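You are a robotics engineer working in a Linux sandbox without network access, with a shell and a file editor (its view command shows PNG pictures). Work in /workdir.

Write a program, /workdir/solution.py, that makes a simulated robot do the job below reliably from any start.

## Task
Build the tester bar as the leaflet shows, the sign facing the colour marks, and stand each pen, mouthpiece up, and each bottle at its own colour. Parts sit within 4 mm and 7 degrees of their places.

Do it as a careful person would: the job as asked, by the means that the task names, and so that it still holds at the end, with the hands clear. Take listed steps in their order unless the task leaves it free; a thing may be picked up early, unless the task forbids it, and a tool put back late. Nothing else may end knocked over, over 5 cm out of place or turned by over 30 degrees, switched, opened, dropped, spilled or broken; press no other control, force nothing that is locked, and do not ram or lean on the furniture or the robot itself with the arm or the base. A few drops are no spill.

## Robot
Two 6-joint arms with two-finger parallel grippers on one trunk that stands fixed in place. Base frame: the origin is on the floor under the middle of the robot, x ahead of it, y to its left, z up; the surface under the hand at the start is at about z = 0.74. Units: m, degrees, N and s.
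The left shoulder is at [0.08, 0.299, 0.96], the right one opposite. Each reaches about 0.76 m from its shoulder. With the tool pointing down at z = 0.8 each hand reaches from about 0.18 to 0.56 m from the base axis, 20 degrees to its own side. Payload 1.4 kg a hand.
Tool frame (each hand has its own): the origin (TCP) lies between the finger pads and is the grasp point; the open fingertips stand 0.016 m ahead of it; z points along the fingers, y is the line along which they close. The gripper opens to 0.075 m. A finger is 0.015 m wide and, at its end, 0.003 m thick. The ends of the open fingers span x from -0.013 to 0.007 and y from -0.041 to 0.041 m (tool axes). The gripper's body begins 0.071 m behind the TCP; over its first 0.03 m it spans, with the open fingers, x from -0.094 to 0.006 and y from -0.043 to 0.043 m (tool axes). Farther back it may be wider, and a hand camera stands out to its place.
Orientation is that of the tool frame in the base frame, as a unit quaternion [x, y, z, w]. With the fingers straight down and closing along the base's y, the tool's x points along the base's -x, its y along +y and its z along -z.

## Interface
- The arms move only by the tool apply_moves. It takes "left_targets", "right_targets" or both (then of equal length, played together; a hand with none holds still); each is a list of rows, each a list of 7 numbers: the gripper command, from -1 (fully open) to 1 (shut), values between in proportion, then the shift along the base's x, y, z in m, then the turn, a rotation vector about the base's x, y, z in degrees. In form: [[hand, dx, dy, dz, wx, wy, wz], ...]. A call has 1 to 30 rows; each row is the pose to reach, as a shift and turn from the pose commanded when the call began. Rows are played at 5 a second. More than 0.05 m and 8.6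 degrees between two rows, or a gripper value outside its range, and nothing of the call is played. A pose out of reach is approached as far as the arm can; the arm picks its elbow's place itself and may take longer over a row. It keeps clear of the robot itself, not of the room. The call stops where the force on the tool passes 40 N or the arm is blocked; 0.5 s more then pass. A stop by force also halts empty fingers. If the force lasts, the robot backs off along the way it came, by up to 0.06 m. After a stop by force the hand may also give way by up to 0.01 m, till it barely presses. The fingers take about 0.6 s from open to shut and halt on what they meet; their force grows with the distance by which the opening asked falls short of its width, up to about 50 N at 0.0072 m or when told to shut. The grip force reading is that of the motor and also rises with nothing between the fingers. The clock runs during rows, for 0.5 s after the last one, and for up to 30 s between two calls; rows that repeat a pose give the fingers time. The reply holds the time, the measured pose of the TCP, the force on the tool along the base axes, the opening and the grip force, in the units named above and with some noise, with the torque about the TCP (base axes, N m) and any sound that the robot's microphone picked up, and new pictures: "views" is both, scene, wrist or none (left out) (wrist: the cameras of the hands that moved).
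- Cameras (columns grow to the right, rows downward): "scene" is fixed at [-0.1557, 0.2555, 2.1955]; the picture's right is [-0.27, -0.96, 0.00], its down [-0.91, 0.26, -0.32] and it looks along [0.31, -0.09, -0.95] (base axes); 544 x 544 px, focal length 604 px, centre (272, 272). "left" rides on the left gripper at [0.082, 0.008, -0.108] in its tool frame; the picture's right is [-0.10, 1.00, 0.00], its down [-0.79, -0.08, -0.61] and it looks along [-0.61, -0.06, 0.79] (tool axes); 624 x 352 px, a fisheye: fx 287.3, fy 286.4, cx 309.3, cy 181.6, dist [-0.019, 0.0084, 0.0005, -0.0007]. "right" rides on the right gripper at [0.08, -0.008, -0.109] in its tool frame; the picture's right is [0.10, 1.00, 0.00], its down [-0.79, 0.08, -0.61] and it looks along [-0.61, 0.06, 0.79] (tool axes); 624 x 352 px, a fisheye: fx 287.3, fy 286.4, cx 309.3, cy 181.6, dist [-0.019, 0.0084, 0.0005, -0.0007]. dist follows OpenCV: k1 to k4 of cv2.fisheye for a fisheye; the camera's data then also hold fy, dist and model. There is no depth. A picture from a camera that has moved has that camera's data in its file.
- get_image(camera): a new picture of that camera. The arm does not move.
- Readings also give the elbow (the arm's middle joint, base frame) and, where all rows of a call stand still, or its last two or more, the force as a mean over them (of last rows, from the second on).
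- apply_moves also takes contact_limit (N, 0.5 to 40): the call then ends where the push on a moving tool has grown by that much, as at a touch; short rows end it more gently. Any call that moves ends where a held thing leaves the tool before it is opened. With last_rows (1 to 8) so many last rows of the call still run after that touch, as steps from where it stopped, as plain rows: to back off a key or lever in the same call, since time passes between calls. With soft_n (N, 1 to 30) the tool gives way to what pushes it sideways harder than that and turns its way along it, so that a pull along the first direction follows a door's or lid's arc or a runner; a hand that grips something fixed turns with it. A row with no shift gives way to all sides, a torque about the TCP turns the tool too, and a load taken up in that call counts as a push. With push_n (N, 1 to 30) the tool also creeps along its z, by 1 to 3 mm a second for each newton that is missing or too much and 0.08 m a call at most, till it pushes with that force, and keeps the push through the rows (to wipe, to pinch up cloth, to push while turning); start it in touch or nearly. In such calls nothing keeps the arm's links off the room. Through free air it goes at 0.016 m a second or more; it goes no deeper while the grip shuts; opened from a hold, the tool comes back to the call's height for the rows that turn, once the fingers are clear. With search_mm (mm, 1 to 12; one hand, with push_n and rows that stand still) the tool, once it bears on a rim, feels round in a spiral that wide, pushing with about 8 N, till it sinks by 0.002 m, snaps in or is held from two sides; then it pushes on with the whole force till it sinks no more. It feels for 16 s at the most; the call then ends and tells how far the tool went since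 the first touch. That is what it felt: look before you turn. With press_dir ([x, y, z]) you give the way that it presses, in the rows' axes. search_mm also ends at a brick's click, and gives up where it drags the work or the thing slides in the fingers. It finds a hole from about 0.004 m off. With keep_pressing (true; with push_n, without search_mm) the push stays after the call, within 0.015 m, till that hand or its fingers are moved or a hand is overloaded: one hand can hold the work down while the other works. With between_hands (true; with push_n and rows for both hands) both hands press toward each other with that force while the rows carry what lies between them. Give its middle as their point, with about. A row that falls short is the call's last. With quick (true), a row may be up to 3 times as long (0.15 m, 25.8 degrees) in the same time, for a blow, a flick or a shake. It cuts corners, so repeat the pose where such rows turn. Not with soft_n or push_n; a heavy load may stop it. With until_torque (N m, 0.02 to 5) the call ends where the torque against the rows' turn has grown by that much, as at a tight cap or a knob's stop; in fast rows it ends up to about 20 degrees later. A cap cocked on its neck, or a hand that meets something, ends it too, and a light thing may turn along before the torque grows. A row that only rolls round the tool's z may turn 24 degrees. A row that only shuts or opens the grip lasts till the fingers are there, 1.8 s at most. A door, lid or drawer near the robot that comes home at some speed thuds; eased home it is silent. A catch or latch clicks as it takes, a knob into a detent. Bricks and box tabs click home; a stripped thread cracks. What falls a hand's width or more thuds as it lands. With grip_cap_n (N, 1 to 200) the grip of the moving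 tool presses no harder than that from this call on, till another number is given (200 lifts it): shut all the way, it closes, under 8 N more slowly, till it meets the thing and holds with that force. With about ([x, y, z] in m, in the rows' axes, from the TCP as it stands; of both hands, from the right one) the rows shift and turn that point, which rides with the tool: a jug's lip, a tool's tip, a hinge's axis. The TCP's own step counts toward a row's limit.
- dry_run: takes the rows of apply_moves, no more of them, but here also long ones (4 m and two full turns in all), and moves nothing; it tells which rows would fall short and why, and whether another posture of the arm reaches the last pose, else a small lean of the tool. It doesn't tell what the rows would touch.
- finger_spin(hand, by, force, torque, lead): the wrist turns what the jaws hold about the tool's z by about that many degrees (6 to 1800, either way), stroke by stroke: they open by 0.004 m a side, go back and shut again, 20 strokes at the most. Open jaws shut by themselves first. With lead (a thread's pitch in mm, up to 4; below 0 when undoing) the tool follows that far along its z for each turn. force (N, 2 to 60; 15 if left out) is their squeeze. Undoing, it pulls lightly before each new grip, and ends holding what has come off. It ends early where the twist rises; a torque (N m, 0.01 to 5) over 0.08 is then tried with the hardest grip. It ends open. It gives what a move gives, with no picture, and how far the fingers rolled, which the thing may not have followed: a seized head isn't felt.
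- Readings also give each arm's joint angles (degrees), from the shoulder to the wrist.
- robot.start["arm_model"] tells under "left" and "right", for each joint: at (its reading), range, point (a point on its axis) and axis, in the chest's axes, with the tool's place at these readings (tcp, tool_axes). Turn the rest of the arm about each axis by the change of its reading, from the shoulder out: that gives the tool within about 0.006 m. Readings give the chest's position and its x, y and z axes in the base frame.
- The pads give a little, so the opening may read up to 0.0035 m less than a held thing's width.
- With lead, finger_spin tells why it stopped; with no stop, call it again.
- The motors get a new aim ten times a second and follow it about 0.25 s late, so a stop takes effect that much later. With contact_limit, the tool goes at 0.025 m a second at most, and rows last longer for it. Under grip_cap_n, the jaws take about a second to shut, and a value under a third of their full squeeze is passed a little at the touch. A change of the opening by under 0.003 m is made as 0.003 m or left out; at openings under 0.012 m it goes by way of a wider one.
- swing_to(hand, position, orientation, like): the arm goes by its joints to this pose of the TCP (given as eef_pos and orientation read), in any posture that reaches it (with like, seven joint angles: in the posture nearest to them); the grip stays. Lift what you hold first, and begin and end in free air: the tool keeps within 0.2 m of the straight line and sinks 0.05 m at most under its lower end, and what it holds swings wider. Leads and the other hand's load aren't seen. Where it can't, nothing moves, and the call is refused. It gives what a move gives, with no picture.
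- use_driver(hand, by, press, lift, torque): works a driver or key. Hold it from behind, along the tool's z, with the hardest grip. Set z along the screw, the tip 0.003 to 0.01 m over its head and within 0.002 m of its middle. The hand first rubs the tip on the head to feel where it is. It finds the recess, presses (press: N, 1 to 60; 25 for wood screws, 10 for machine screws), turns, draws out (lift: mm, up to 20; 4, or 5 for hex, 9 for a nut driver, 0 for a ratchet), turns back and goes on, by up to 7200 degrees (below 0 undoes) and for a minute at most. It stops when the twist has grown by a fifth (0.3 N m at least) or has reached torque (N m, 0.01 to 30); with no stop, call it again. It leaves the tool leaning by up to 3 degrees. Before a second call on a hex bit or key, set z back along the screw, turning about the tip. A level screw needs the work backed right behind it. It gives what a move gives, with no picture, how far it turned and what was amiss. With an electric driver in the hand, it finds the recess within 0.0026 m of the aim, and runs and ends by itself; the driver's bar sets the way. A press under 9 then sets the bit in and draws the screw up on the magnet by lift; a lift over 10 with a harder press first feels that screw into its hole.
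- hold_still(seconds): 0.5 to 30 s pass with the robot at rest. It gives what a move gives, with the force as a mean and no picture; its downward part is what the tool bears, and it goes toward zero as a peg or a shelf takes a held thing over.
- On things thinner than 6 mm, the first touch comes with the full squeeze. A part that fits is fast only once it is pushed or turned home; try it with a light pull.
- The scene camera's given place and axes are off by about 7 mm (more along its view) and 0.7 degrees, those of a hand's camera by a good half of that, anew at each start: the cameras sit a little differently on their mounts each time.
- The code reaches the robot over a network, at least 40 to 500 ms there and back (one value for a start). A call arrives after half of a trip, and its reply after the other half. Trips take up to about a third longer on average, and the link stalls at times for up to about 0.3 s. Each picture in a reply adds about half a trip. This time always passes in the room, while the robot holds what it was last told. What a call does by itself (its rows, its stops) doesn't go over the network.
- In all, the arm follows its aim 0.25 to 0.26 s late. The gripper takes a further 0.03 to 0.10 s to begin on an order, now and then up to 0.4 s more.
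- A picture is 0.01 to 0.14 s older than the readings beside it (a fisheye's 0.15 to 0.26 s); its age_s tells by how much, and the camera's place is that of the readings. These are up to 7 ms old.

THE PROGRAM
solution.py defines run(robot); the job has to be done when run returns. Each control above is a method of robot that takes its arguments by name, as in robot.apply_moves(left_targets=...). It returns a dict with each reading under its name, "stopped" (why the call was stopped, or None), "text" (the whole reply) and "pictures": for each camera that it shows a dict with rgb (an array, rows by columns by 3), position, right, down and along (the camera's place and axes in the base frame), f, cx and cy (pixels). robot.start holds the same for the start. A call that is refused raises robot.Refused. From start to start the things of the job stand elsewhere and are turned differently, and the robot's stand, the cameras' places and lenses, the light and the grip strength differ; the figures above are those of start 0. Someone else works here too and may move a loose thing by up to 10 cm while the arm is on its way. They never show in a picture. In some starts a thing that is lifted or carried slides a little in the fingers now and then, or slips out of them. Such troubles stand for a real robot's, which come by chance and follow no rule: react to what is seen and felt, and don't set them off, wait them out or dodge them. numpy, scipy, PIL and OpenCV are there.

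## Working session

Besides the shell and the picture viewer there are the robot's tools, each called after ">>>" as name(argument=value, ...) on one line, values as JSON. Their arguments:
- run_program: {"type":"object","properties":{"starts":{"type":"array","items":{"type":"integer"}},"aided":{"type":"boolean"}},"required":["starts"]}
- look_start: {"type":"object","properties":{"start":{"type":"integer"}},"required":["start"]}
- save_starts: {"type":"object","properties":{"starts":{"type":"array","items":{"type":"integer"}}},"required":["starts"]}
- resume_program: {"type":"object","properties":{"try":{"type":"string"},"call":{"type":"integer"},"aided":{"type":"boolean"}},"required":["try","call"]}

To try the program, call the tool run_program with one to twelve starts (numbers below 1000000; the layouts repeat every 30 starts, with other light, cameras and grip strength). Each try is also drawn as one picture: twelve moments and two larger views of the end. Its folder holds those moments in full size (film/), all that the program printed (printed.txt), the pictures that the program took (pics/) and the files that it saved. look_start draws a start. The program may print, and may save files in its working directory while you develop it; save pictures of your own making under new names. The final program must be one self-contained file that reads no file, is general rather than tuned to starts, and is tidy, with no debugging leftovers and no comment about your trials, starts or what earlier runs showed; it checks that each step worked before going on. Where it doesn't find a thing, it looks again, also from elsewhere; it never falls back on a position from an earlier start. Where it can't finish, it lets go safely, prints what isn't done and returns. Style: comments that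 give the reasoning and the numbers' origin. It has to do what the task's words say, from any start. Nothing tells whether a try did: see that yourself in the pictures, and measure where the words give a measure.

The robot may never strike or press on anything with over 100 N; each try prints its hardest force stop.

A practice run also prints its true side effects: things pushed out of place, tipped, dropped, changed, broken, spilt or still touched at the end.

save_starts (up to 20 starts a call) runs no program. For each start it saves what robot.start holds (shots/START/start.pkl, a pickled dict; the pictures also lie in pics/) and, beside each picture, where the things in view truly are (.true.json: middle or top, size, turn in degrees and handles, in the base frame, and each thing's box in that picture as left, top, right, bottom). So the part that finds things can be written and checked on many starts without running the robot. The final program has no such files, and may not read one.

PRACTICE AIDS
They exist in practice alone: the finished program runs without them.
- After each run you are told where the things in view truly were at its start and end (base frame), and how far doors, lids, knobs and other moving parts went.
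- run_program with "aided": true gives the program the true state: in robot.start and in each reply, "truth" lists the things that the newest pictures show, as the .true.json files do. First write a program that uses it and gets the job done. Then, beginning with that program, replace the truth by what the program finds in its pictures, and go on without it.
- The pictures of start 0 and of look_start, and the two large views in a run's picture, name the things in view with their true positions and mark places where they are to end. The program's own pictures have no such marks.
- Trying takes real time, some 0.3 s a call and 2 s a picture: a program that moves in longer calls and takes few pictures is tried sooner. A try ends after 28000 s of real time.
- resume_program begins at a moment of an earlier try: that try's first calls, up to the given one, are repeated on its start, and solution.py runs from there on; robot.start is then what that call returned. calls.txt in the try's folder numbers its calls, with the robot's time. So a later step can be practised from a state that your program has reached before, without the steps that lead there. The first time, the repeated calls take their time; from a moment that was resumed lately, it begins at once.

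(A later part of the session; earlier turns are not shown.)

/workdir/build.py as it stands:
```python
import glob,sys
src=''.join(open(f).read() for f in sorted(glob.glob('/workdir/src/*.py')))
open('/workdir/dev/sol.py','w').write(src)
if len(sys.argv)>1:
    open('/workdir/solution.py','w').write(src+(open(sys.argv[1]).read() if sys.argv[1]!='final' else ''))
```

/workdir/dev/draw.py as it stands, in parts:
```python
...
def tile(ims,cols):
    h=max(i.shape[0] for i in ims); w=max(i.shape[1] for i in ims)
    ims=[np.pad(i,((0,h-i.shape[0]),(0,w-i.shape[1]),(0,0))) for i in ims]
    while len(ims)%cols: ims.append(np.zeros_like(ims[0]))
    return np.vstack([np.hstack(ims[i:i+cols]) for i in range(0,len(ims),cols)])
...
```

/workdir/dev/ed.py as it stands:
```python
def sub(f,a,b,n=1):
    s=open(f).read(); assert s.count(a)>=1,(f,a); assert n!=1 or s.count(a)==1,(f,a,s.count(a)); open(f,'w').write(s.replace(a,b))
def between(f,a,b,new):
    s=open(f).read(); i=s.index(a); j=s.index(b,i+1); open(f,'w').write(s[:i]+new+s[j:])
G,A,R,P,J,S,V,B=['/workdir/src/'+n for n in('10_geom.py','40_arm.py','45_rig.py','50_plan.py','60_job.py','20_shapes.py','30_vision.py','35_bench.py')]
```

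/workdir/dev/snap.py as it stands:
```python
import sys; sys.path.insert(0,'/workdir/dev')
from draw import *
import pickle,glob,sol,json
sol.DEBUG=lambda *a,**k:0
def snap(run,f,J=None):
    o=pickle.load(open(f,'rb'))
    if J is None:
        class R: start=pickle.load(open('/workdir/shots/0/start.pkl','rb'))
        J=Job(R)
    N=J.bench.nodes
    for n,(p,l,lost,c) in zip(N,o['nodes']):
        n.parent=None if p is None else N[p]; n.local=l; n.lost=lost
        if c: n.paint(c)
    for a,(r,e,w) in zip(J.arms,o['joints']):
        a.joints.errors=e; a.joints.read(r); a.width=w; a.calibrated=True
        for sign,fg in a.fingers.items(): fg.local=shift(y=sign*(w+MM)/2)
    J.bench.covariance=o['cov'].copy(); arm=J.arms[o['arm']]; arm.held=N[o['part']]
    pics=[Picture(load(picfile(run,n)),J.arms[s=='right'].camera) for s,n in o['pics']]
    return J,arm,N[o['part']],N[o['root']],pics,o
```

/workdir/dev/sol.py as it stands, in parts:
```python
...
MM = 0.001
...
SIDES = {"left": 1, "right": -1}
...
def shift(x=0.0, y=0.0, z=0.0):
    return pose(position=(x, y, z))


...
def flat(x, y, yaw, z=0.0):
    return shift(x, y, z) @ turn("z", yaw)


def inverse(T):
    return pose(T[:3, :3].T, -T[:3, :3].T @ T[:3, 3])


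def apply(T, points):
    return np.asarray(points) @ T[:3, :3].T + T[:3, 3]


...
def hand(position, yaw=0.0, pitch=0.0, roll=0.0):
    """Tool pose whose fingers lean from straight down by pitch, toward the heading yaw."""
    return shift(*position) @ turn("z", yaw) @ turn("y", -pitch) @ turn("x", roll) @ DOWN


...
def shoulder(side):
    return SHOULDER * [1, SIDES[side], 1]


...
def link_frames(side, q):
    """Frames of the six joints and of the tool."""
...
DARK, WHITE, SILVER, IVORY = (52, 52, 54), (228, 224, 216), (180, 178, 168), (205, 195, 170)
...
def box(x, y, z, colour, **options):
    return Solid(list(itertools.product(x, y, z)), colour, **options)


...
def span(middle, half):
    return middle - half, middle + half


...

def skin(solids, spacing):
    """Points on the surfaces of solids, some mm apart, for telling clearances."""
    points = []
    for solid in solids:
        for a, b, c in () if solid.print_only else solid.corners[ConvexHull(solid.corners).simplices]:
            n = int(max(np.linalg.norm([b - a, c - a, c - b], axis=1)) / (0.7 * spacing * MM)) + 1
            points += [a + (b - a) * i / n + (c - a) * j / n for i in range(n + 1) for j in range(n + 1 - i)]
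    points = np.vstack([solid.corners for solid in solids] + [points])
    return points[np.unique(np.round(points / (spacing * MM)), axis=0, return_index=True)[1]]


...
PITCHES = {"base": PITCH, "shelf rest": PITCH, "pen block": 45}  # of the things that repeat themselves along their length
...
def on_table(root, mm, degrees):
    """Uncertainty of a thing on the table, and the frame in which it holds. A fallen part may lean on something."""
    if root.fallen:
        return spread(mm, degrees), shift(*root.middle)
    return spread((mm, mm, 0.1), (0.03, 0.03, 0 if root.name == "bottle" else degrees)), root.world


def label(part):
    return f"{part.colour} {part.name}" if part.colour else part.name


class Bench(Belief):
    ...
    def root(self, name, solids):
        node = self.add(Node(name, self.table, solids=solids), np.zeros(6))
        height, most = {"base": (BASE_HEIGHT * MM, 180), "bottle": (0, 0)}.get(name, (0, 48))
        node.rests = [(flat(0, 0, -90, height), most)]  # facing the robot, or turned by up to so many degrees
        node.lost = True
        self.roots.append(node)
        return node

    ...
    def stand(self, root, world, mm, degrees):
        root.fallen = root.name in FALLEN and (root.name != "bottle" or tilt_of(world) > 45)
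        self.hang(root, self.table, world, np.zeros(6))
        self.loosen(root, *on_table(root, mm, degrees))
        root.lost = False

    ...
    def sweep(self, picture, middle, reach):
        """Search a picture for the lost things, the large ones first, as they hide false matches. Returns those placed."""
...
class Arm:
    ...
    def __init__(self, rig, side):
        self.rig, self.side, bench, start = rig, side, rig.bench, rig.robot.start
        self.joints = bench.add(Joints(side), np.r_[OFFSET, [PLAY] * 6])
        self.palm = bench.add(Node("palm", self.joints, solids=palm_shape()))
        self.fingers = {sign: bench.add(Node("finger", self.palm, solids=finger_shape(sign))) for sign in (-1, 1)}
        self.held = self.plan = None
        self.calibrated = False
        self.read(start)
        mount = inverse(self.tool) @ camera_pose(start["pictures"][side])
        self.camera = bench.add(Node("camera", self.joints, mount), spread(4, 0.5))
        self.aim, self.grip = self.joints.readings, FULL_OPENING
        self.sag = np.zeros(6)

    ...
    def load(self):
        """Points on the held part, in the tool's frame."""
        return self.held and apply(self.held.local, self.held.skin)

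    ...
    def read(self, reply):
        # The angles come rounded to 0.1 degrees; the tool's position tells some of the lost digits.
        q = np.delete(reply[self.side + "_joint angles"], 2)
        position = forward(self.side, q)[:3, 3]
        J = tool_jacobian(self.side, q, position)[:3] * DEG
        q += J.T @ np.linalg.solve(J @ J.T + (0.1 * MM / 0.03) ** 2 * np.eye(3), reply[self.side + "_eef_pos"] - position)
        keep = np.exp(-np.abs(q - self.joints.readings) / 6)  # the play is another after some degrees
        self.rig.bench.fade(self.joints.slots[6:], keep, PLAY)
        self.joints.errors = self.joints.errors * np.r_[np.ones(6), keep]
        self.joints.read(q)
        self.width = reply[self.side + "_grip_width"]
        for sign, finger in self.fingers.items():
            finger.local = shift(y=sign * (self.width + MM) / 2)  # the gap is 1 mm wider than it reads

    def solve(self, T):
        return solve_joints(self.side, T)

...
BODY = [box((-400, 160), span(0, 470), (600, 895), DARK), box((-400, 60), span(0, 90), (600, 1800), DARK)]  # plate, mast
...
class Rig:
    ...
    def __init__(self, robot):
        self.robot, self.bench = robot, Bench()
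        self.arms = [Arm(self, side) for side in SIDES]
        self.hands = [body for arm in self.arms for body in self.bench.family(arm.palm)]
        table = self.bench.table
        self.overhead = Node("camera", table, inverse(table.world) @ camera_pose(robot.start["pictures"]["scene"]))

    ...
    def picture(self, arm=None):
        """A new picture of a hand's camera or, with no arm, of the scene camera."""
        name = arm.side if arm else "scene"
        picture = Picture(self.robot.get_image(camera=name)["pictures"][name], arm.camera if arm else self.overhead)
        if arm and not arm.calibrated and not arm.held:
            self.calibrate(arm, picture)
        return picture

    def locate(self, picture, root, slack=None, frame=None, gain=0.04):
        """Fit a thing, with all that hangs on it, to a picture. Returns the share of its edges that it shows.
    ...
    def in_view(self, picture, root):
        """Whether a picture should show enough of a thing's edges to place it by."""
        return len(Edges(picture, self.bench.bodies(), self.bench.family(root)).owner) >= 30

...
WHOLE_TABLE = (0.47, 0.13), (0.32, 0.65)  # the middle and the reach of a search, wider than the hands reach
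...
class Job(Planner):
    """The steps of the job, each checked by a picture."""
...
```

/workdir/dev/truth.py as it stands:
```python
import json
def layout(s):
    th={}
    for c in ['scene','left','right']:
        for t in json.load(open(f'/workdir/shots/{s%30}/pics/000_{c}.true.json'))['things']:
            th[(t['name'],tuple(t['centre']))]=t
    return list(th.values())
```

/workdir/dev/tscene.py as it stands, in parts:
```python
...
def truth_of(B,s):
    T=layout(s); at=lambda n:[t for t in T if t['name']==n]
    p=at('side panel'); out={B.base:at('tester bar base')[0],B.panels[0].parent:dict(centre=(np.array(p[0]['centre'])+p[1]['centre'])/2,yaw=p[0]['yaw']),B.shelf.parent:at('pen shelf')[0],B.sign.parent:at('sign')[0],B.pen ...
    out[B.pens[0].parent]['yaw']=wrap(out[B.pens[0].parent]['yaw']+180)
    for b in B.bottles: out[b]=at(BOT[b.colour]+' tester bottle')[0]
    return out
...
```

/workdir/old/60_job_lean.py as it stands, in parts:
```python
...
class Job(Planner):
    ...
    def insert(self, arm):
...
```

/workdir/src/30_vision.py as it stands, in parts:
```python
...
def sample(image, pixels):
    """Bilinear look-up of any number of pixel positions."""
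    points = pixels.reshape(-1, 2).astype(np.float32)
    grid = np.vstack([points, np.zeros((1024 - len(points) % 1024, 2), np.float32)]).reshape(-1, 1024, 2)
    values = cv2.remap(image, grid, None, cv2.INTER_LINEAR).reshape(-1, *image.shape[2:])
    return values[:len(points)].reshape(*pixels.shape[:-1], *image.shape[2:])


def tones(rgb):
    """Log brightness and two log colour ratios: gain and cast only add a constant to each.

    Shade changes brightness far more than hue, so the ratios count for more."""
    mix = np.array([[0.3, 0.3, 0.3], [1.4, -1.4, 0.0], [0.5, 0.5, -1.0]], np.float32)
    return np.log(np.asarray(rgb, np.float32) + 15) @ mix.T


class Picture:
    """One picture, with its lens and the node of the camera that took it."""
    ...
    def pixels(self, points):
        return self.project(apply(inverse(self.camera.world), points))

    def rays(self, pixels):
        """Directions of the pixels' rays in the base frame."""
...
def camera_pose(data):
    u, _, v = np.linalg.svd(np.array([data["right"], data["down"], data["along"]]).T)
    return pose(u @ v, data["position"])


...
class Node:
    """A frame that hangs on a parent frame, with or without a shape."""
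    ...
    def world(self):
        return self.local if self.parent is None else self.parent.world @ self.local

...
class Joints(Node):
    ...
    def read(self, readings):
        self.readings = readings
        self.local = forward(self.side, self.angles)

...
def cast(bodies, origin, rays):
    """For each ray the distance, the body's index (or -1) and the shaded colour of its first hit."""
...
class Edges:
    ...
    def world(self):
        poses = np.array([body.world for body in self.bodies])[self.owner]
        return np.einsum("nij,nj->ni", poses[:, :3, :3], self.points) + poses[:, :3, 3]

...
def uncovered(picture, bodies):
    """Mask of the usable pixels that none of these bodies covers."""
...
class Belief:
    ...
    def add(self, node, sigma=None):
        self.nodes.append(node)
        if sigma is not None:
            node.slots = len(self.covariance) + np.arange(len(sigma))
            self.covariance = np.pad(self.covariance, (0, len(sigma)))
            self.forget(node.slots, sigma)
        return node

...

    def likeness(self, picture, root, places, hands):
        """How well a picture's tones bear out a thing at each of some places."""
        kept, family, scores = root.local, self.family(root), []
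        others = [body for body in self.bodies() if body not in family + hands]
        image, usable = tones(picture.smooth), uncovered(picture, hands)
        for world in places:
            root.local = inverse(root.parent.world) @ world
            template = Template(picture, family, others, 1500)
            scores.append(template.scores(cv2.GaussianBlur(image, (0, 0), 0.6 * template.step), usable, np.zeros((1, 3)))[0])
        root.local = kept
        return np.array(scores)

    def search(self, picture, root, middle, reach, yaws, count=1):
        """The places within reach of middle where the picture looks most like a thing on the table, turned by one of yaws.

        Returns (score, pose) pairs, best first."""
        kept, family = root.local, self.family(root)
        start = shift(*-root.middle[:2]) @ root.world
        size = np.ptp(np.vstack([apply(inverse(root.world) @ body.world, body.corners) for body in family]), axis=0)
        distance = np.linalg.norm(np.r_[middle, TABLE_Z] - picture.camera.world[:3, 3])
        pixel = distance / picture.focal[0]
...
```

```bash
cd /workdir; cat dev/tsurvey.py; cat dev/devrun.py; cat dev/tsweep.py; ls runs | tail -30; ls runs/018_start16 | head -30
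```

```text
from snap import *
from tscene import truth_of
import time
sol.DEBUG=lambda *a,**k: print('    ',*a) if 'moved' in str(a[0]) or 'calib' in str(a[0]) else 0
for run in sys.argv[1:]:
    s=int(run.split('start')[1])%30
    class R: start=pickle.load(open(f'/workdir/shots/{s}/start.pkl','rb'))
    J=Job(R); B=J.bench; mounts={a:a.camera.local for a in J.arms}
    files=sorted(f for f in glob.glob(run+'/pics/*.png') if '/000_' not in f)
    for a in J.arms:
        J.calibrate(a,Picture(R.start['pictures'][a.side],a.camera))
        yaw=SIDES[a.side]*88; a.joints.read(a.solve(hand(apply(flat(*shoulder(a.side)[:2], yaw), (0.24, 0, 1.02)), yaw, 10)))
    d=load(files[0]); J.overhead.local=inverse(B.table.world)@camera_pose(d); p=Picture(d,J.overhead)
    doubt=B.sweep(p,*WHOLE_TABLE); T=truth_of(B,s); out=''
    for f in files[1:5]:
        a=J.arms['right' in f]; d=load(f); a.joints.read(a.solve(camera_pose(d)@inverse(mounts[a]))); p=Picture(d,a.camera)
        if not a.calibrated: J.calibrate(a,p)
        for r in list(doubt):
            if J.in_view(p,r):
                J.find(p,r); out+=f'{label(r)[:7]} {J.shares[None]:.2f} '
                if J.shares[None]>=SURE: doubt.remove(r)
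        out+='| '
        if not doubt: break
    E={r:r.world[:2,3]-t_['centre'][:2] for r,t_ in T.items()}
    print(s,out,{label(r):(1000*e).round().tolist() for r,e in E.items() if np.linalg.norm(e)>.010},B.leaflet.world[:2,3].round(2).tolist(),round(yaw_of(B.leaflet.world)),flush=True)
"""dev wrapper: logging, checkpoints, overlays"""
import sys,os,json,pickle,time,traceback
sys.path.insert(0,'/workdir/dev')
import sol
from sol import *
from draw import overlay
np.set_printoptions(precision=4,suppress=True,linewidth=200,legacy='1.25')
class Proxy:
    def __init__(s,r): s.r=r; s.n=0; s.start=r.start; s.Refused=r.Refused; s.truth=r.start.get('truth'); s.t=0
    def __getattr__(s,name):
        f=getattr(s.r,name)
        def g(**k):
            s.n+=1; out=f(**k)
            if out.get('truth'): s.truth=out['truth']
            s.t=out.get('time_s',s.t); s.last=out
            if out.get('stopped'): print('   STOP',s.n)
            for k in out:
                if 'out of reach' in k: print('   SHORT',s.n,out[k])
            return out
        return g
class Dev(Job):
    def __getstate__(s): return {k:v for k,v in s.__dict__.items() if k not in('robot','pend')}
    def flush(s):
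        p=getattr(s,'pend',None)
        if p: cv2.imwrite('o%03d.jpg'%p[0],overlay(s.bench,p[1],1.5),[1,88]); s.pend=None
    def picture(s,arm=None):
        s.flush(); p=super().picture(arm); p.n=s.robot.n; p.side=arm and arm.side; s.pend=(s.robot.n,p); print(' [pic %d %s t=%.0f]'%(s.robot.n,arm.side if arm else 'scene',s.robot.t)); return p
    def call(s,name,**k): s.flush(); return super().call(name,**k)
    def save(s,tag):
        s.flush(); s.ncall=s.robot.n; pickle.dump(s,open('ck_%d.pkl'%s.robot.n,'wb')); print('== CK',s.robot.n,tag,'cpu %.0f'%time.process_time(),flush=True)
    def step(s,parts):
        s.save('next '+(label(parts[0]) if parts else 'inspect'))
        super().step(parts)
    stop_lost=True
    def note(s,seating,pictures):
        N=s.bench.nodes
        pickle.dump(dict(nodes=[(n.parent and N.index(n.parent),n.local,n.lost,n.colour) for n in N],joints=[(a.joints.readings,a.joints.errors,a.width) for a in s.arms],
            cov=s.bench.covariance.astype('f8'),arm=s.arms.index(seating.arm),part=N.index(seating.part),root=N.index(seating.root),pics=[(p.side,p.n) for p in pictures],truth=s.robot.truth),open('ob_%03d.pkl'%s.robot.n,'wb'))
        return 'obs'
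    def true_off(s,part):
        T=s.robot.truth or []; b=[t for t in T if t['name']=='tester bar base']
        key={'side panel':'side panel','shelf':'pen shelf','sign':'sign','pen':'tester pen','bottle':'tester bottle'}[part.name]
        c=[t for t in T if t['name'].endswith(key)]
        if not b or not c: return ''
        W=flat(*b[0]['centre'][:2],b[0]['yaw'],.7605); mid=apply(part.world,part.centre)
        t=min(c,key=lambda t:np.linalg.norm(t['centre']-mid))
        return 'T',((apply(inverse(W),t['centre'])-apply(s.seat(part),part.centre))/MM).round().astype(int).tolist(),t.get('tilt')
    def true(s,name):
        return [t for t in s.robot.truth or [] if name in t['name']]
def begin(robot,ck=None):
    sys.stdout=open('out.txt','w',buffering=1); R=Proxy(robot)
    if ck: J=pickle.load(open(ck,'rb')); J.robot=R; R.n=J.ncall
    else: J=Dev(R)
    return J
def refresh(J):
    """give a pickled job the current shapes"""
    B=J.bench; N=Bench()
    for a,b in zip(B.nodes,N.nodes):
        if a.solids:
            a.solids=b.solids; a.samples=b.samples; a.corners=b.corners; a.hull=b.hull; a.centre=b.centre; a.radius=b.radius; a.__dict__.pop('skin',None)
            if a.colour: a.paint(a.colour)
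    for arm in J.arms:
        for n,sol_ in [(arm.palm,palm_shape())]+[(f,finger_shape(k)) for k,f in arm.fingers.items()]:
            n.solids=sol_; n.samples=np.vstack([s.samples for s in sol_])

def whole(robot,ck=None):
    J=begin(robot,ck); t=time.time()
    try:
        if ck: refresh(J)
        else: J.survey()
        J.work(); print('DONE',len(J.done),J.inspected); J.save('worked'); J.finish()
    except BaseException: traceback.print_exc(file=sys.stdout)
    J.save('end'); print('wall %.0f'%(time.time()-t))
from snap import *
from tscene import truth_of
import time
sc=[]
sol.DEBUG=lambda *a,**k: sc.append(a[1]) if len(a)==2 else 0
for run in sys.argv[1:]:
    s=int(run.split('start')[1])%30
    class R: start=pickle.load(open(f'/workdir/shots/{s}/start.pkl','rb'))
    J=Job(R); B=J.bench; sc.clear()
    for a in J.arms: yaw=SIDES[a.side]*88; a.joints.read(a.solve(hand(apply(flat(*shoulder(a.side)[:2], yaw), (0.24, 0, 1.02)), yaw, 10)))
    d=load(run+'/pics/004_scene.png'); J.overhead.local=inverse(B.table.world)@camera_pose(d); p=Picture(d,J.overhead); t=time.time()
    B.sweep(p,*WHOLE_TABLE); T=truth_of(B,s)
    E={r:r.world[:2,3]-t_['centre'][:2] for r,t_ in T.items()}; m=np.median(list(E.values()),0)
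    print(s,'%.0fs'%(time.time()-t),sc,{label(r):(1000*(e-m)).round().tolist() for r,e in E.items() if np.linalg.norm(e-m)>.012},B.leaflet.world[:2,3].round(2),round(yaw_of(B.leaflet.world)),flush=True)
014_start0
015_start1
015_start2
015_start3
015_start4
016_start10
016_start11
016_start12
016_start13
016_start2
016_start3
016_start4
016_start5
016_start6
016_start7
016_start8
016_start9
017_start8
018_start14
018_start15
018_start16
018_start17
018_start18
018_start19
018_start20
018_start21
018_start22
018_start23
018_start24
018_start25
calls.txt
ck_103.pkl
ck_122.pkl
ck_15.pkl
ck_162.pkl
ck_201.pkl
ck_213.pkl
ck_217.pkl
ck_22.pkl
ck_221.pkl
ck_225.pkl
ck_229.pkl
ck_233.pkl
ck_237.pkl
ck_241.pkl
ck_245.pkl
ck_249.pkl
ck_253.pkl
ck_257.pkl
ck_264.pkl
ck_48.pkl
ck_73.pkl
ck_9.pkl
film
film.png
o003.jpg
o005.jpg
o007.jpg
o009.jpg
o011.jpg
```

```bash
cd /workdir; ls runs/018_start16/pics | head; cat dev/snap.py dev/draw.py; cat dev/tscene.py | head -30; for s in 16 19 25; do head -c 900 runs/018_start$s/out.txt; echo; echo ----; done; ls runs/01[5-8]*/pics/*scene.png | grep -v 000_
```

```text
000_left.json
000_left.png
000_right.json
000_right.png
000_scene.json
000_scene.png
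004_scene.json
004_scene.png
007_right.json
007_right.png
import sys; sys.path.insert(0,'/workdir/dev')
from draw import *
import pickle,glob,sol,json
sol.DEBUG=lambda *a,**k:0
def snap(run,f,J=None):
    o=pickle.load(open(f,'rb'))
    if J is None:
        class R: start=pickle.load(open('/workdir/shots/0/start.pkl','rb'))
        J=Job(R)
    N=J.bench.nodes
    for n,(p,l,lost,c) in zip(N,o['nodes']):
        n.parent=None if p is None else N[p]; n.local=l; n.lost=lost
        if c: n.paint(c)
    for a,(r,e,w) in zip(J.arms,o['joints']):
        a.joints.errors=e; a.joints.read(r); a.width=w; a.calibrated=True
        for sign,fg in a.fingers.items(): fg.local=shift(y=sign*(w+MM)/2)
    J.bench.covariance=o['cov'].copy(); arm=J.arms[o['arm']]; arm.held=N[o['part']]
    pics=[Picture(load(picfile(run,n)),J.arms[s=='right'].camera) for s,n in o['pics']]
    return J,arm,N[o['part']],N[o['root']],pics,o
from sol import *
def overlay(B,pic,scale=1.5,bodies=None):
    al=B.bodies(); e=Edges(pic,al,bodies or al)
    im=cv2.resize(pic.rgb[...,::-1],None,fx=scale,fy=scale,interpolation=cv2.INTER_CUBIC)
    if len(e.owner):
        t,f=e.measure(pic,1.5); px=pic.pixels(e.world()); ok=f&(abs(((t-px)*e.across).sum(1))<1)
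        for p,k in zip(px,ok): cv2.circle(im,tuple(((p+.5)*scale-.5).round().astype(int).tolist()),0 if scale<2 else 1,(255,255,0) if k else (255,0,255),-1 if scale>=2 else 2)
    return im[::-1,::-1].copy() if pic.dist is not None else im
def tile(ims,cols):
    h=max(i.shape[0] for i in ims); w=max(i.shape[1] for i in ims)
    ims=[np.pad(i,((0,h-i.shape[0]),(0,w-i.shape[1]),(0,0))) for i in ims]
    while len(ims)%cols: ims.append(np.zeros_like(ims[0]))
    return np.vstack([np.hstack(ims[i:i+cols]) for i in range(0,len(ims),cols)])
def set_truth(B,s,err=(0,0),mm=5):
    from tscene import truth_of
    for r,t in truth_of(B,s).items():
        B.stand(r,flat(t['centre'][0]+err[0],t['centre'][1]+err[1],t['yaw'],r.world[2,3]),mm,2.5)
def load(f):
    import json
    from PIL import Image
    d=json.load(open(f[:-4]+'.json')); d=d.get('camera',d) if isinstance(d.get('camera'),dict) else d
    d['rgb']=np.array(Image.open(f).convert('RGB')); return d
def picfile(run,n):
    """file of the picture taken in call n"""
    import glob
    k=sum('get_image' in l for l in open(run+'/calls.txt').readlines()[:n])
    return sorted(f for f in glob.glob(run+'/pics/*.png') if '/000_' not in f)[k-1]
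def wire(pic,bodies,scale,im=None,col=(0,255,255)):
    if im is None: im=cv2.resize((255*(pic.rgb[...,::-1]/255)**.55).astype('u1'),None,fx=scale,fy=scale,interpolation=cv2.INTER_CUBIC)
    for b in bodies:
        for s in b.solids:
            S=Solid(s.corners/MM,None)
            for p in pic.pixels(apply(b.world,S.samples[::2,0])): cv2.circle(im,tuple(((p+.5)*scale-.5).round().astype(int).tolist()),1,col,-1)
    return im
import sys; sys.path.insert(0,'/workdir/dev')
from sol import *
import pickle,time
from truth import layout
np.set_printoptions(precision=1,suppress=True,linewidth=170)
BOT=dict(zip(COLOURS,['tobacco','menthol','vanilla','cherry','blueberry']))
def truth_of(B,s):
    T=layout(s); at=lambda n:[t for t in T if t['name']==n]
    p=at('side panel'); out={B.base:at('tester bar base')[0],B.panels[0].parent:dict(centre=(np.array(p[0]['centre'])+p[1]['centre'])/2,yaw=p[0]['yaw']),B.shelf.parent:at('pen shelf')[0],B.sign.parent:at('sign')[0],B.pens[0].parent:dict(at('blue tester pen')[0])}
    out[B.pens[0].parent]['yaw']=wrap(out[B.pens[0].parent]['yaw']+180)
    for b in B.bottles: out[b]=at(BOT[b.colour]+' tester bottle')[0]
    return out
if __name__=='__main__':
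  LF={}
  for s in map(int,sys.argv[1:]):
    d=pickle.load(open(f'shots/{s}/start.pkl','rb'))['pictures']['scene']; B=Bench(); t=time.time()
    pic=Picture(d,Node('scene',B.table,inverse(B.table.world)@camera_pose(d)))
    print(s,end=': '); B.sweep(pic,(.47,.13),(.32,.65),36); LF[s]=B.leaflet.world
    print('  %.0fs'%(time.time()-t),' | '.join('LOST' if r.lost else '%d %d'%tuple((r.world[:2,3]-t_['centre'][:2])*1000)+('' if r.name=='bottle' else ' %d'%wrap(yaw_of(r.world)-t_['yaw'])) for r,t_ in truth_of(B,s).items()),'leaflet',B.leaflet.world[:2,3]*1000,round(yaw_of(B.leaflet.world)),flush=True)
  pickle.dump(LF,open('dev/leaflets%s.pkl'%sys.argv[1],'wb'))
 [pic 3 scene t=10]
leaflet 0.65; base 0.89; panel block 0.86; shelf rest 0.45; sign block 0.73; pen block 0.8; blue 0.71; red 0.7; yellow 0.76; green 0.59; brown 0.81;  [pic 5 right t=43]
unseen ['yellow bottle']
 [pic 7 right t=50]
unseen ['yellow bottle']
 [pic 9 left t=54]
unseen []
== CK 9 next side panel cpu 34
 [pic 11 right t=59]
 [pic 13 right t=63]
 [pic 15 right t=68]
[('green', 110), ('red', 811), ('blue', 165), ('brown', 194), ('yellow', 191)]
[('blue', 214), ('red', 241), ('yellow', 717), ('green', 223), ('brown', 247)]
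== CK 15 next side panel cpu 37
slide 9 [0.373 0.172] -34 1
 [pic 17 right t=78]
approach True 0.32 (0.0056069944607685974, 0.06482698620106475)
 [pic 19 right t=81]
approach False 0.27 (0.0056069944607685974, 0.06482698620106475)
 [pic 21 right t=86]
the yellow bottle has moved
== CK 22 next side panel cpu 46
slide 9 [0.372 0.171] -34 1
 [pic 24 right t=96]
----
 [pic 3 scene t=11]
leaflet 0.63; base 0.9; panel block 0.83; shelf rest 0.48; sign block 0.69; pen block 0.85; blue 0.49; red 0.75; yellow 0.78; green 0.25; brown 0.8;  [pic 5 right t=44]
unseen ['shelf rest', 'sign block']
 [pic 7 right t=50]
unseen ['shelf rest', 'sign block']
 [pic 9 left t=54]
unseen []
== CK 9 next side panel cpu 34
 [pic 12 scene t=64]
green 0.24;  [pic 14 right t=74]
green 0.47;  [pic 16 right t=82]
== CK 16 next side panel cpu 42
 [pic 18 right t=86]
 [pic 20 right t=90]
[('green', 207), ('red', 161), ('blue', 715), ('brown', 223), ('yellow', 228)]
[('green', 241), ('red', 245), ('yellow', 239), ('blue', 324), ('brown', 252)]
== CK 20 next side panel cpu 42
slide 16 [0.385 0.193] -102 1
 [pic 22 right t=105]
approach True 0.89 (0.0007152607385002761, 0.01793120216733721)
 [pic 24 right t=107]
approach True 0.91 (0.0009344335313168756, 0.05700526660027686)
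width 
----
 [pic 3 scene t=11]
leaflet 0.61; base 0.9; panel block 0.88; shelf rest 0.42; sign block 0.76; pen block 0.81; blue 0.73; red 0.73; yellow 0.77; green 0.64; brown 0.81;  [pic 5 right t=46]
unseen ['yellow bottle']
 [pic 7 right t=51]
unseen ['yellow bottle']
 [pic 9 left t=55]
unseen ['yellow bottle']
 [pic 11 left t=58]
unseen ['yellow bottle']
 [pic 13 right t=61]
== CK 13 next side panel cpu 39
 [pic 16 scene t=74]
shelf rest 0.6;  [pic 18 left t=84]
== CK 18 next side panel cpu 45
 [pic 20 right t=91]
 [pic 22 right t=96]
[('green', 619), ('red', 170), ('blue', 201), ('brown', 201), ('yellow', 202)]
[('blue', 253), ('red', 254), ('yellow', 735), ('green', 247), ('brown', 252)]
== CK 22 next side panel cpu 48
slide 6 [0.379 0.128] -32 0
 [pic 25 right t=108]
approach True 0.88 (0.004056972034526139, 0.35424900995891223)
 [pic 27 right t=110]
approach True 0.85 (0.004826117451683401, 
----
runs/015_start1/pics/004_scene.png
runs/015_start2/pics/005_scene.png
runs/015_start3/pics/004_scene.png
runs/015_start4/pics/005_scene.png
runs/016_start10/pics/004_scene.png
runs/016_start11/pics/004_scene.png
runs/016_start12/pics/005_scene.png
runs/016_start13/pics/004_scene.png
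runs/016_start2/pics/005_scene.png
runs/016_start3/pics/004_scene.png
runs/016_start4/pics/005_scene.png
runs/016_start5/pics/004_scene.png
runs/016_start6/pics/004_scene.png
runs/016_start7/pics/004_scene.png
runs/016_start8/pics/005_scene.png
runs/016_start9/pics/005_scene.png
runs/018_start14/pics/005_scene.png
runs/018_start15/pics/004_scene.png
runs/018_start16/pics/004_scene.png
runs/018_start17/pics/004_scene.png
runs/018_start18/pics/004_scene.png
runs/018_start19/pics/004_scene.png
runs/018_start19/pics/017_scene.png
runs/018_start20/pics/004_scene.png
runs/018_start21/pics/004_scene.png
runs/018_start22/pics/004_scene.png
runs/018_start23/pics/005_scene.png
runs/018_start23/pics/058_scene.png
runs/018_start23/pics/107_scene.png
runs/018_start23/pics/138_scene.png
runs/018_start23/pics/174_scene.png
runs/018_start24/pics/004_scene.png
runs/018_start25/pics/004_scene.png
runs/018_start25/pics/022_scene.png
```

```bash
cd /workdir; cat > /tmp/t1.py <<'E'
import sys; sys.path.insert(0,'/workdir/dev')
from snap import *
from tscene import truth_of
ims=[]
for s in (16,19,25):
    run=f'/workdir/runs/018_start{s}'
    class R: start=pickle.load(open(f'/workdir/shots/{s}/start.pkl','rb'))
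    J=Job(R); B=J.bench
    for a in J.arms: yaw=SIDES[a.side]*88; a.joints.read(a.solve(hand(apply(flat(*shoulder(a.side)[:2], yaw), (0.24, 0, 1.02)), yaw, 10)))
    d=load(run+'/pics/004_scene.png'); J.overhead.local=inverse(B.table.world)@camera_pose(d); p=Picture(d,J.overhead)
    T=truth_of(B,s); r=B.shelf.parent; t=T[r]
    B.stand(r,flat(t['centre'][0],t['centre'][1],t['yaw'],.74),5,2.5)
    c=p.pixels(r.world[:3,3]).round().astype(int); print(s,t['centre'],t['yaw'],c)
    u=uncovered(p,J.hands)
    im=p.rgb[...,::-1].copy(); im2=im.copy(); im2[u<.5]=(im2[u<.5]*.5+(0,0,127)).astype('u1')
    f=lambda i: cv2.resize(np.pad(i,((100,100),(100,100),(0,0)))[c[1]+20:c[1]+180,c[0]+20:c[0]+180],None,fx=3,fy=3,interpolation=cv2.INTER_CUBIC)
    ims+= [f(im),f(im2)]
cv2.imwrite('/tmp/a.png',tile(ims[0::2]+ims[1::2],3))
E
OMP_NUM_THREADS=1 python3 /tmp/t1.py
```

```text
16 [0.271, 0.538, 0.757] -107.0 [114 330]
19 [0.228, 0.46, 0.757] -99.0 [145 327]
25 [0.261, 0.404, 0.757] -73.0 [137 341]
```

View /tmp/a.png

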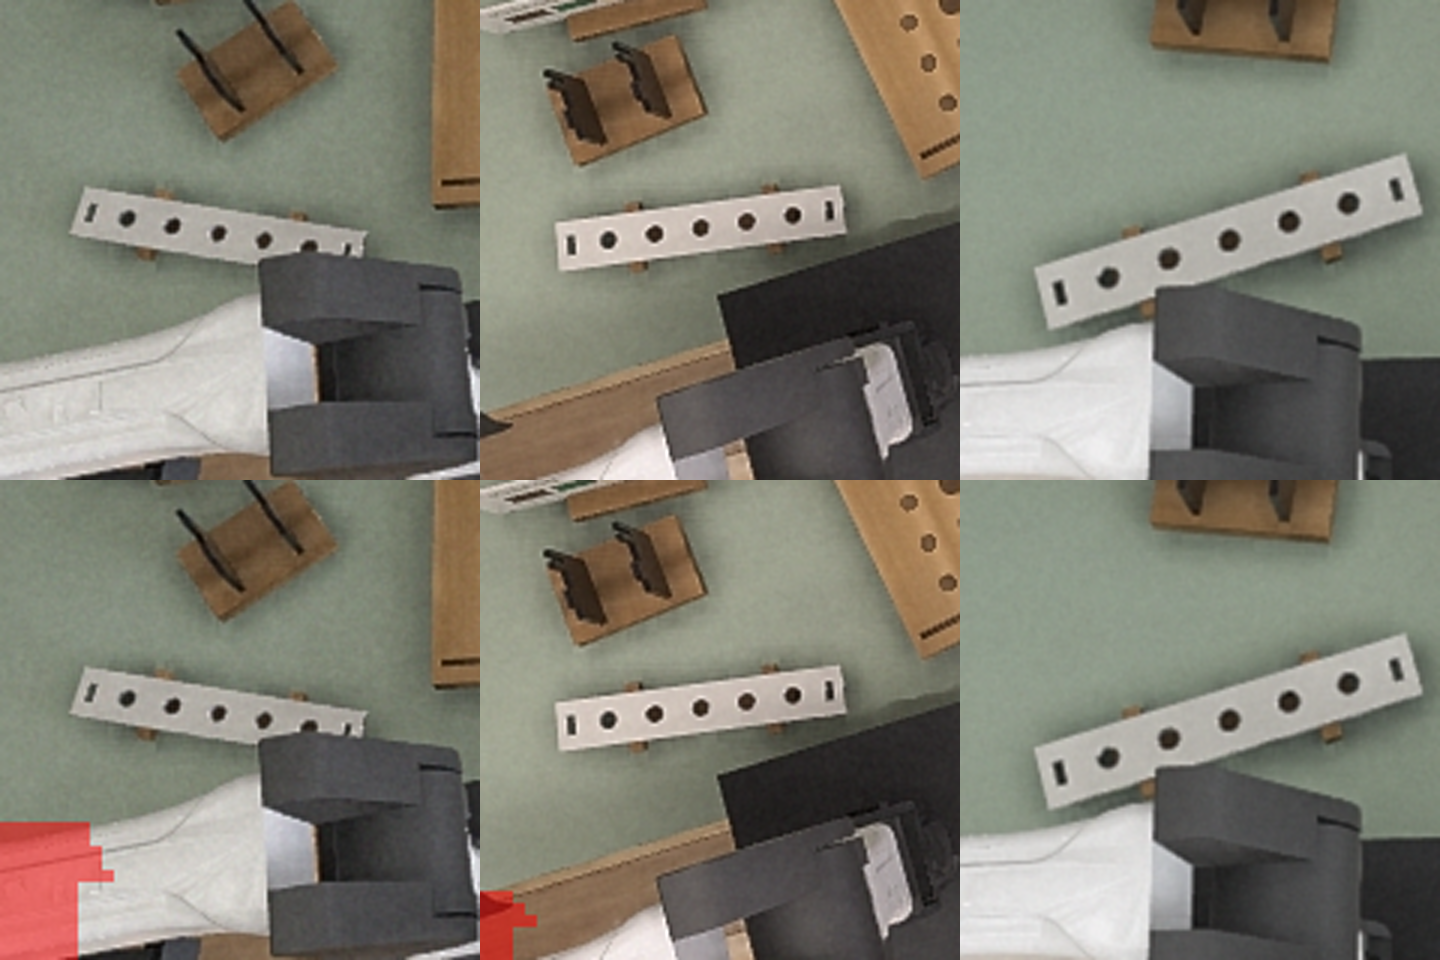

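```bash
cd /workdir; cat > /tmp/e1.py <<'E'
import sys; sys.path.insert(0,'dev')
from ed import *
between(V,'    def likeness(','    def search(','''    def vote(self, picture, root, move, hands):
        """How clearly (-1 to 1) a picture speaks for a thing's being moved, by the pixels that the move would change."""
        kept, family, bodies = root.local, self.family(root), self.bodies()
        corners = np.vstack([apply(body.world, body.corners) for body in family])
        pixels = picture.pixels(np.vstack([corners, apply(root.world @ move @ inverse(root.world), corners)]))
        bounds = np.clip([pixels.min(0), pixels.max(0)], 0, picture.usable.shape[::-1])
        pixels = np.stack(np.meshgrid(*np.linspace(*bounds, 60).T), -1).reshape(-1, 2)
        usable, own, expected = sample(picture.usable, pixels) > 0.99, True, []
        for root.local in (kept @ move, kept):
            _, owner, colour = cast(bodies, picture.camera.world[:3, 3], picture.rays(pixels))
            usable &= ~np.isin(owner, [bodies.index(body) for body in hands])
            own &= np.isin(owner, [bodies.index(body) for body in family])
            expected.append(tones(colour))
        telling = np.linalg.norm(expected[0] - expected[1], axis=1) > 0.25  # more than shade does
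        misses = tones(sample(picture.smooth, pixels)) - np.array(expected)
        if not (usable & own & ~telling).any():
            return 0.0
        misses -= np.median(misses[0, usable & own & ~telling], 0)  # the camera's gain and cast
        moved, unmoved = np.linalg.norm(misses[:, usable & telling], axis=2)
        return np.sign(unmoved - moved).sum() / (len(moved) + 40)  # a few pixels make no clear vote

''')
sub(S,'def skin(solids','''def link_shapes():
    """The upper arm and the forearm, in the frames of their joints."""
    return [box(span(0, 45), span(0, 45), (-50, 310), DARK, edges=False), box((-45, 285), span(0, 40), (20, 100), WHITE, edges=False)]


def skin(solids''')
sub(A,'''        self.held = self.plan = None
''','''        self.links = [bench.add(Node("link", solids=[solid])) for solid in link_shapes()]
        self.held = self.plan = None
''')
sub(A,'''        self.width = reply[self.side + "_grip_width"]
''','''        for link, frame in zip(self.links, link_frames(self.side, self.joints.angles)[1:]):
            link.local = frame
        self.width = reply[self.side + "_grip_width"]
''')
sub(R,'''        self.hands = [body for arm in self.arms for body in self.bench.family(arm.palm)]
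''','''        self.hands = [self.bench.add(Node("plate", solids=BODY[:1]))]
        self.hands += [body for arm in self.arms for body in self.bench.family(arm.palm) + arm.links]
''')
E
python3 /tmp/e1.py; python3 build.py; cat > dev/tvote.py <<'E'
from snap import *
from tscene import truth_of
def pose_arm(a,q):
    a.joints.read(q)
    for link,frame in zip(a.links,link_frames(a.side,a.joints.angles)[1:]): link.local=frame
sc=[]
sol.DEBUG=lambda *a,**k: sc.append(a[1]) if len(a)==2 else 0
if __name__=='__main__':
  for run in sys.argv[1:]:
    s=int(run.split('start')[1])%30; sc.clear()
    class R: start=pickle.load(open(f'/workdir/shots/{s}/start.pkl','rb'))
    J=Job(R); B=J.bench; mounts={a:a.camera.local for a in J.arms}
    files=sorted(f for f in glob.glob(run+'/pics/*.png') if '/000_' not in f)
    for a in J.arms:
        yaw=SIDES[a.side]*88; pose_arm(a,a.solve(hand(apply(flat(*shoulder(a.side)[:2], yaw), (0.24, 0, 1.02)), yaw, 10)))
    d=load(files[0]); J.overhead.local=inverse(B.table.world)@camera_pose(d); p=Picture(d,J.overhead)
    doubt=B.sweep(p,*WHOLE_TABLE); T=truth_of(B,s)
    E={r:r.world[:2,3]-t_['centre'][:2] for r,t_ in T.items()}; m=np.median(list(E.values()),0)
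    print(s,sc,{label(r):(1000*(e-m)).round().tolist() for r,e in E.items() if np.linalg.norm(e-m)>.012},flush=True)
    for r,t in T.items():
        if np.linalg.norm(E[r]-m)>.012: B.stand(r,flat(t['centre'][0]+m[0],t['centre'][1]+m[1],t['yaw'],r.world[2,3]),5,2.5)
    def votes(p,tag):
        out=''
        for r in B.roots:
            if r.name in PITCHES and J.in_view(p,r):
                sh=J.locate(p,r,*on_table(r,4,2)) if tag!='scene' else 0
                out+=f' {r.name[:3]} {sh:.2f} '+str([round(float(B.vote(p,r,shift(x=k*PITCHES[r.name]*MM),J.hands)),2) for k in (-1,1)])
        print('    ',tag,out,flush=True)
    votes(p,'scene')
    for f in files[1:4]:
        if 'scene' in f: break
        a=J.arms['right' in f]; d=load(f); pose_arm(a,a.solve(camera_pose(d)@inverse(mounts[a]))); votes(Picture(d,a.camera),a.side)
E
cd dev; (OMP_NUM_THREADS=1 python3 tvote.py ../runs/018_start{14,15,16,17,18,19} > /tmp/v1.txt 2>&1 &) ; OMP_NUM_THREADS=1 python3 tvote.py ../runs/018_start{20,21,22,23,24,25} > /tmp/v2.txt 2>&1; sleep 10; cat /tmp/v1.txt /tmp/v2.txt
```

```text
14 [0.6, 0.87, 0.93, 0.68, 0.72, 0.83, 0.74, 0.74, 0.8, 0.62, 0.75] {'panel block': [4.0, 12.0], 'sign block': [7.0, 11.0]}
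     scene  bas 0.00 [-0.73, -0.73] she 0.00 [-0.65, -0.68] pen 0.00 [-0.72, -0.78]
     right  bas 0.97 [-0.74, -0.86] she 0.77 [-0.63, -0.57] pen 0.82 [-0.56, -0.8]
     right  bas 0.93 [-0.77, -0.87] pen 0.81 [-0.75, -0.71]
     right  bas 0.93 [-0.79, -0.86] pen 0.84 [-0.76, -0.73]
15 [0.65, 0.92, 0.86, 0.82, 0.79, 0.85, 0.57, 0.68, 0.74, 0.57, 0.81] {}
     scene  bas 0.00 [-0.66, -0.76] she 0.00 [-0.59, -0.61] pen 0.00 [-0.68, -0.83]
     right  bas 0.93 [-0.82, -0.8] she 0.93 [-0.42, -0.58] pen 0.86 [-0.82, -0.86]
     right  bas 0.94 [-0.84, -0.83] pen 0.87 [-0.62, -0.8]
     left  bas 0.92 [-0.85, -0.84] she 0.99 [-0.72, -0.78] pen 0.91 [-0.71, -0.75]
16 [0.65, 0.89, 0.86, 0.66, 0.73, 0.8, 0.71, 0.7, 0.76, 0.59, 0.81] {}
     scene  bas 0.00 [-0.78, -0.75] she 0.00 [-0.58, -0.57] pen 0.00 [-0.69, -0.76]
     right  bas 0.94 [-0.7, -0.73] she 0.93 [-0.41, -0.56] pen 0.80 [-0.76, -0.84]
     right  bas 0.93 [-0.65, -0.67] pen 0.74 [-0.7, -0.78]
     left  bas 0.88 [-0.78, -0.85] she 0.99 [-0.69, -0.65] pen 0.80 [-0.73, -0.8]
17 [0.63, 0.91, 0.87, 0.77, 0.75, 0.86, 0.71, 0.75, 0.78, 0.6, 0.82] {}
     scene  bas 0.00 [-0.88, -0.82] she 0.00 [-0.66, -0.67] pen 0.00 [-0.85, -0.8]
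     right  bas 0.99 [-0.82, -0.84] she 0.85 [-0.44, -0.55] pen 0.83 [-0.72, -0.55]
     right  bas 0.97 [-0.8, -0.83] pen 0.83 [-0.58, -0.78]
     left  bas 0.96 [-0.9, -0.89] she 0.86 [-0.77, -0.79] pen 0.93 [-0.79, -0.74]
18 [0.64, 0.9, 0.88, 0.77, 0.72, 0.79, 0.73, 0.77, 0.78, 0.65, 0.84] {}
     scene  bas 0.00 [-0.84, -0.81] she 0.00 [-0.62, -0.67] pen 0.00 [-0.85, -0.84]
     right  bas 0.97 [-0.83, -0.83] she 0.97 [-0.47, -0.64] pen 0.90 [-0.78, -0.82]
     right  bas 0.97 [-0.83, -0.82] pen 0.84 [-0.78, -0.86]
     left  bas 0.92 [-0.81, -0.83] she 0.99 [-0.73, -0.62] pen 0.60 [-0.79, -0.79]
19 [0.62, 0.9, 0.83, 0.48, 0.69, 0.85, 0.49, 0.75, 0.78, 0.25, 0.8] {'shelf rest': [10.0, 119.0], 'blue bottle': [26.0, -82.0], 'green bottle': [152.0, 239.0]}
     scene  bas 0.00 [-0.74, -0.76] she 0.00 [-0.45, -0.46] pen 0.00 [-0.78, -0.82]
     right  bas 0.88 [-0.79, -0.81] she 0.94 [-0.3, -0.58] pen 0.84 [-0.72, -0.73]
     right  bas 0.84 [-0.77, -0.83] she 0.97 [-0.2, -0.55] pen 0.87 [-0.71, -0.72]
     left  bas 0.97 [-0.85, -0.79] she 0.97 [-0.69, -0.63] pen 0.82 [-0.74, -0.82]
20 [0.67, 0.89, 0.9, 0.79, 0.74, 0.86, 0.61, 0.68, 0.72, 0.59, 0.76] {}
     scene  bas 0.00 [-0.77, -0.81] she 0.00 [-0.68, -0.68] pen 0.00 [-0.77, -0.8]
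     right  bas 0.97 [-0.8, -0.83] she 0.78 [-0.59, -0.69] pen 0.80 [-0.6, -0.8]
     right  bas 0.96 [-0.83, -0.8] pen 0.81 [-0.53, -0.73]
     left  bas 0.92 [-0.83, -0.88] she 0.93 [-0.79, -0.81] pen 0.90 [-0.74, -0.72]
21 [0.5, 0.64, 0.91, 0.66, 0.85, 0.55, 0.87, 0.87, 0.88, 0.85, 0.89] {'pen block': [12.0, 43.0]}
     scene  bas 0.00 [-0.84, -0.84] she 0.00 [-0.78, -0.72] pen 0.00 [-0.76, -0.81]
     right  bas 0.95 [-0.74, -0.74] she 0.88 [-0.55, -0.65] pen 0.82 [-0.6, -0.86]
     right  bas 0.95 [-0.75, -0.78] pen 0.72 [-0.56, -0.78]
     left  bas 0.92 [-0.79, -0.82] she 0.85 [-0.8, -0.8] pen 0.88 [-0.72, -0.76]
22 [0.68, 0.93, 0.9, 0.79, 0.77, 0.86, 0.69, 0.71, 0.74, 0.58, 0.82] {}
     scene  bas 0.00 [-0.8, -0.81] she 0.00 [-0.66, -0.62] pen 0.00 [-0.84, -0.81]
     right  bas 0.96 [-0.74, -0.68] she 0.86 [-0.37, -0.49] pen 0.88 [-0.67, -0.76]
     right  bas 0.97 [-0.76, -0.81] pen 0.88 [-0.64, -0.83]
     left  bas 0.92 [-0.85, -0.84] she 0.98 [-0.75, -0.77] pen 0.90 [-0.75, -0.78]
23 [0.64, 0.92, 0.89, 0.76, 0.79, 0.86, 0.75, 0.79, 0.75, 0.69, 0.86] {}
     scene  bas 0.00 [-0.85, -0.81] she 0.00 [-0.78, -0.74] pen 0.00 [-0.8, -0.85]
     right  bas 0.90 [-0.81, -0.77] she 0.96 [-0.41, -0.55] pen 0.86 [-0.69, -0.82]
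     right  bas 0.88 [-0.77, -0.8] pen 0.82 [-0.73, -0.78]
     right  bas 0.89 [-0.84, -0.78] pen 0.85 [-0.8, -0.81]
24 [0.61, 0.89, 0.85, 0.76, 0.7, 0.82, 0.55, 0.69, 0.74, 0.54, 0.74] {}
     scene  bas 0.00 [-0.75, -0.73] she 0.00 [-0.62, -0.7] pen 0.00 [-0.78, -0.81]
     right  bas 0.88 [-0.71, -0.74] she 0.98 [-0.19, -0.52] pen 0.70 [-0.49, -0.84]
     right  bas 0.83 [-0.5, -0.66] pen 0.75 [-0.76, -0.83]
     left  bas 0.98 [-0.81, -0.86] she 0.98 [-0.64, -0.73] pen 0.81 [-0.65, -0.77]
25 [0.6, 0.9, 0.88, 0.73, 0.76, 0.81, 0.73, 0.73, 0.77, 0.64, 0.81] {}
     scene  bas 0.00 [-0.79, -0.84] she 0.00 [-0.51, -0.74] pen 0.00 [-0.85, -0.79]
     right  bas 0.91 [-0.78, -0.78] she 0.92 [-0.55, -0.71] pen 0.76 [-0.46, -0.83]
     right  bas 0.90 [-0.77, -0.8] pen 0.76 [-0.65, -0.79]
     left  bas 0.98 [-0.85, -0.81] she 0.97 [-0.82, -0.86] pen 0.89 [-0.77, -0.79]
```

```bash
cd /workdir; cat > /tmp/t1.py <<'E'
import sys; sys.path.insert(0,'/workdir/dev')
from tvote import *
ims=[]
for s in (19,21):
    run=f'/workdir/runs/018_start{s}'
    class R: start=pickle.load(open(f'/workdir/shots/{s}/start.pkl','rb'))
    J=Job(R); B=J.bench
    for a in J.arms: yaw=SIDES[a.side]*88; pose_arm(a,a.solve(hand(apply(flat(*shoulder(a.side)[:2], yaw), (0.24, 0, 1.02)), yaw, 10)))
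    d=load(run+'/pics/004_scene.png'); J.overhead.local=inverse(B.table.world)@camera_pose(d); p=Picture(d,J.overhead)
    T=truth_of(B,s)
    u=uncovered(p,J.hands)
    im=p.rgb[...,::-1].copy(); im[u<.5]=(im[u<.5]*.75+(0,0,60)).astype('u1')
    im=cv2.resize(im,None,fx=1.6,fy=1.6,interpolation=cv2.INTER_CUBIC)
    for b in B.bottles: cv2.circle(im,tuple((p.pixels(np.array(T[b]['centre']))*1.6).round().astype(int).tolist()),16,(0,255,255),1); print(b.colour,T[b]['centre'])
    ims.append(im[100:750])
cv2.imwrite('/tmp/a.png',tile(ims,2))
E
OMP_NUM_THREADS=1 python3 /tmp/t1.py
```

```text
blue [0.198, -0.068, 0.771]
red [0.393, -0.228, 0.771]
yellow [0.398, -0.07, 0.771]
green [0.227, -0.146, 0.771]
brown [0.399, -0.175, 0.771]
blue [0.445, -0.03, 0.771]
red [0.407, -0.144, 0.771]
yellow [0.485, 0.047, 0.771]
green [0.404, 0.037, 0.771]
brown [0.519, -0.118, 0.771]
```

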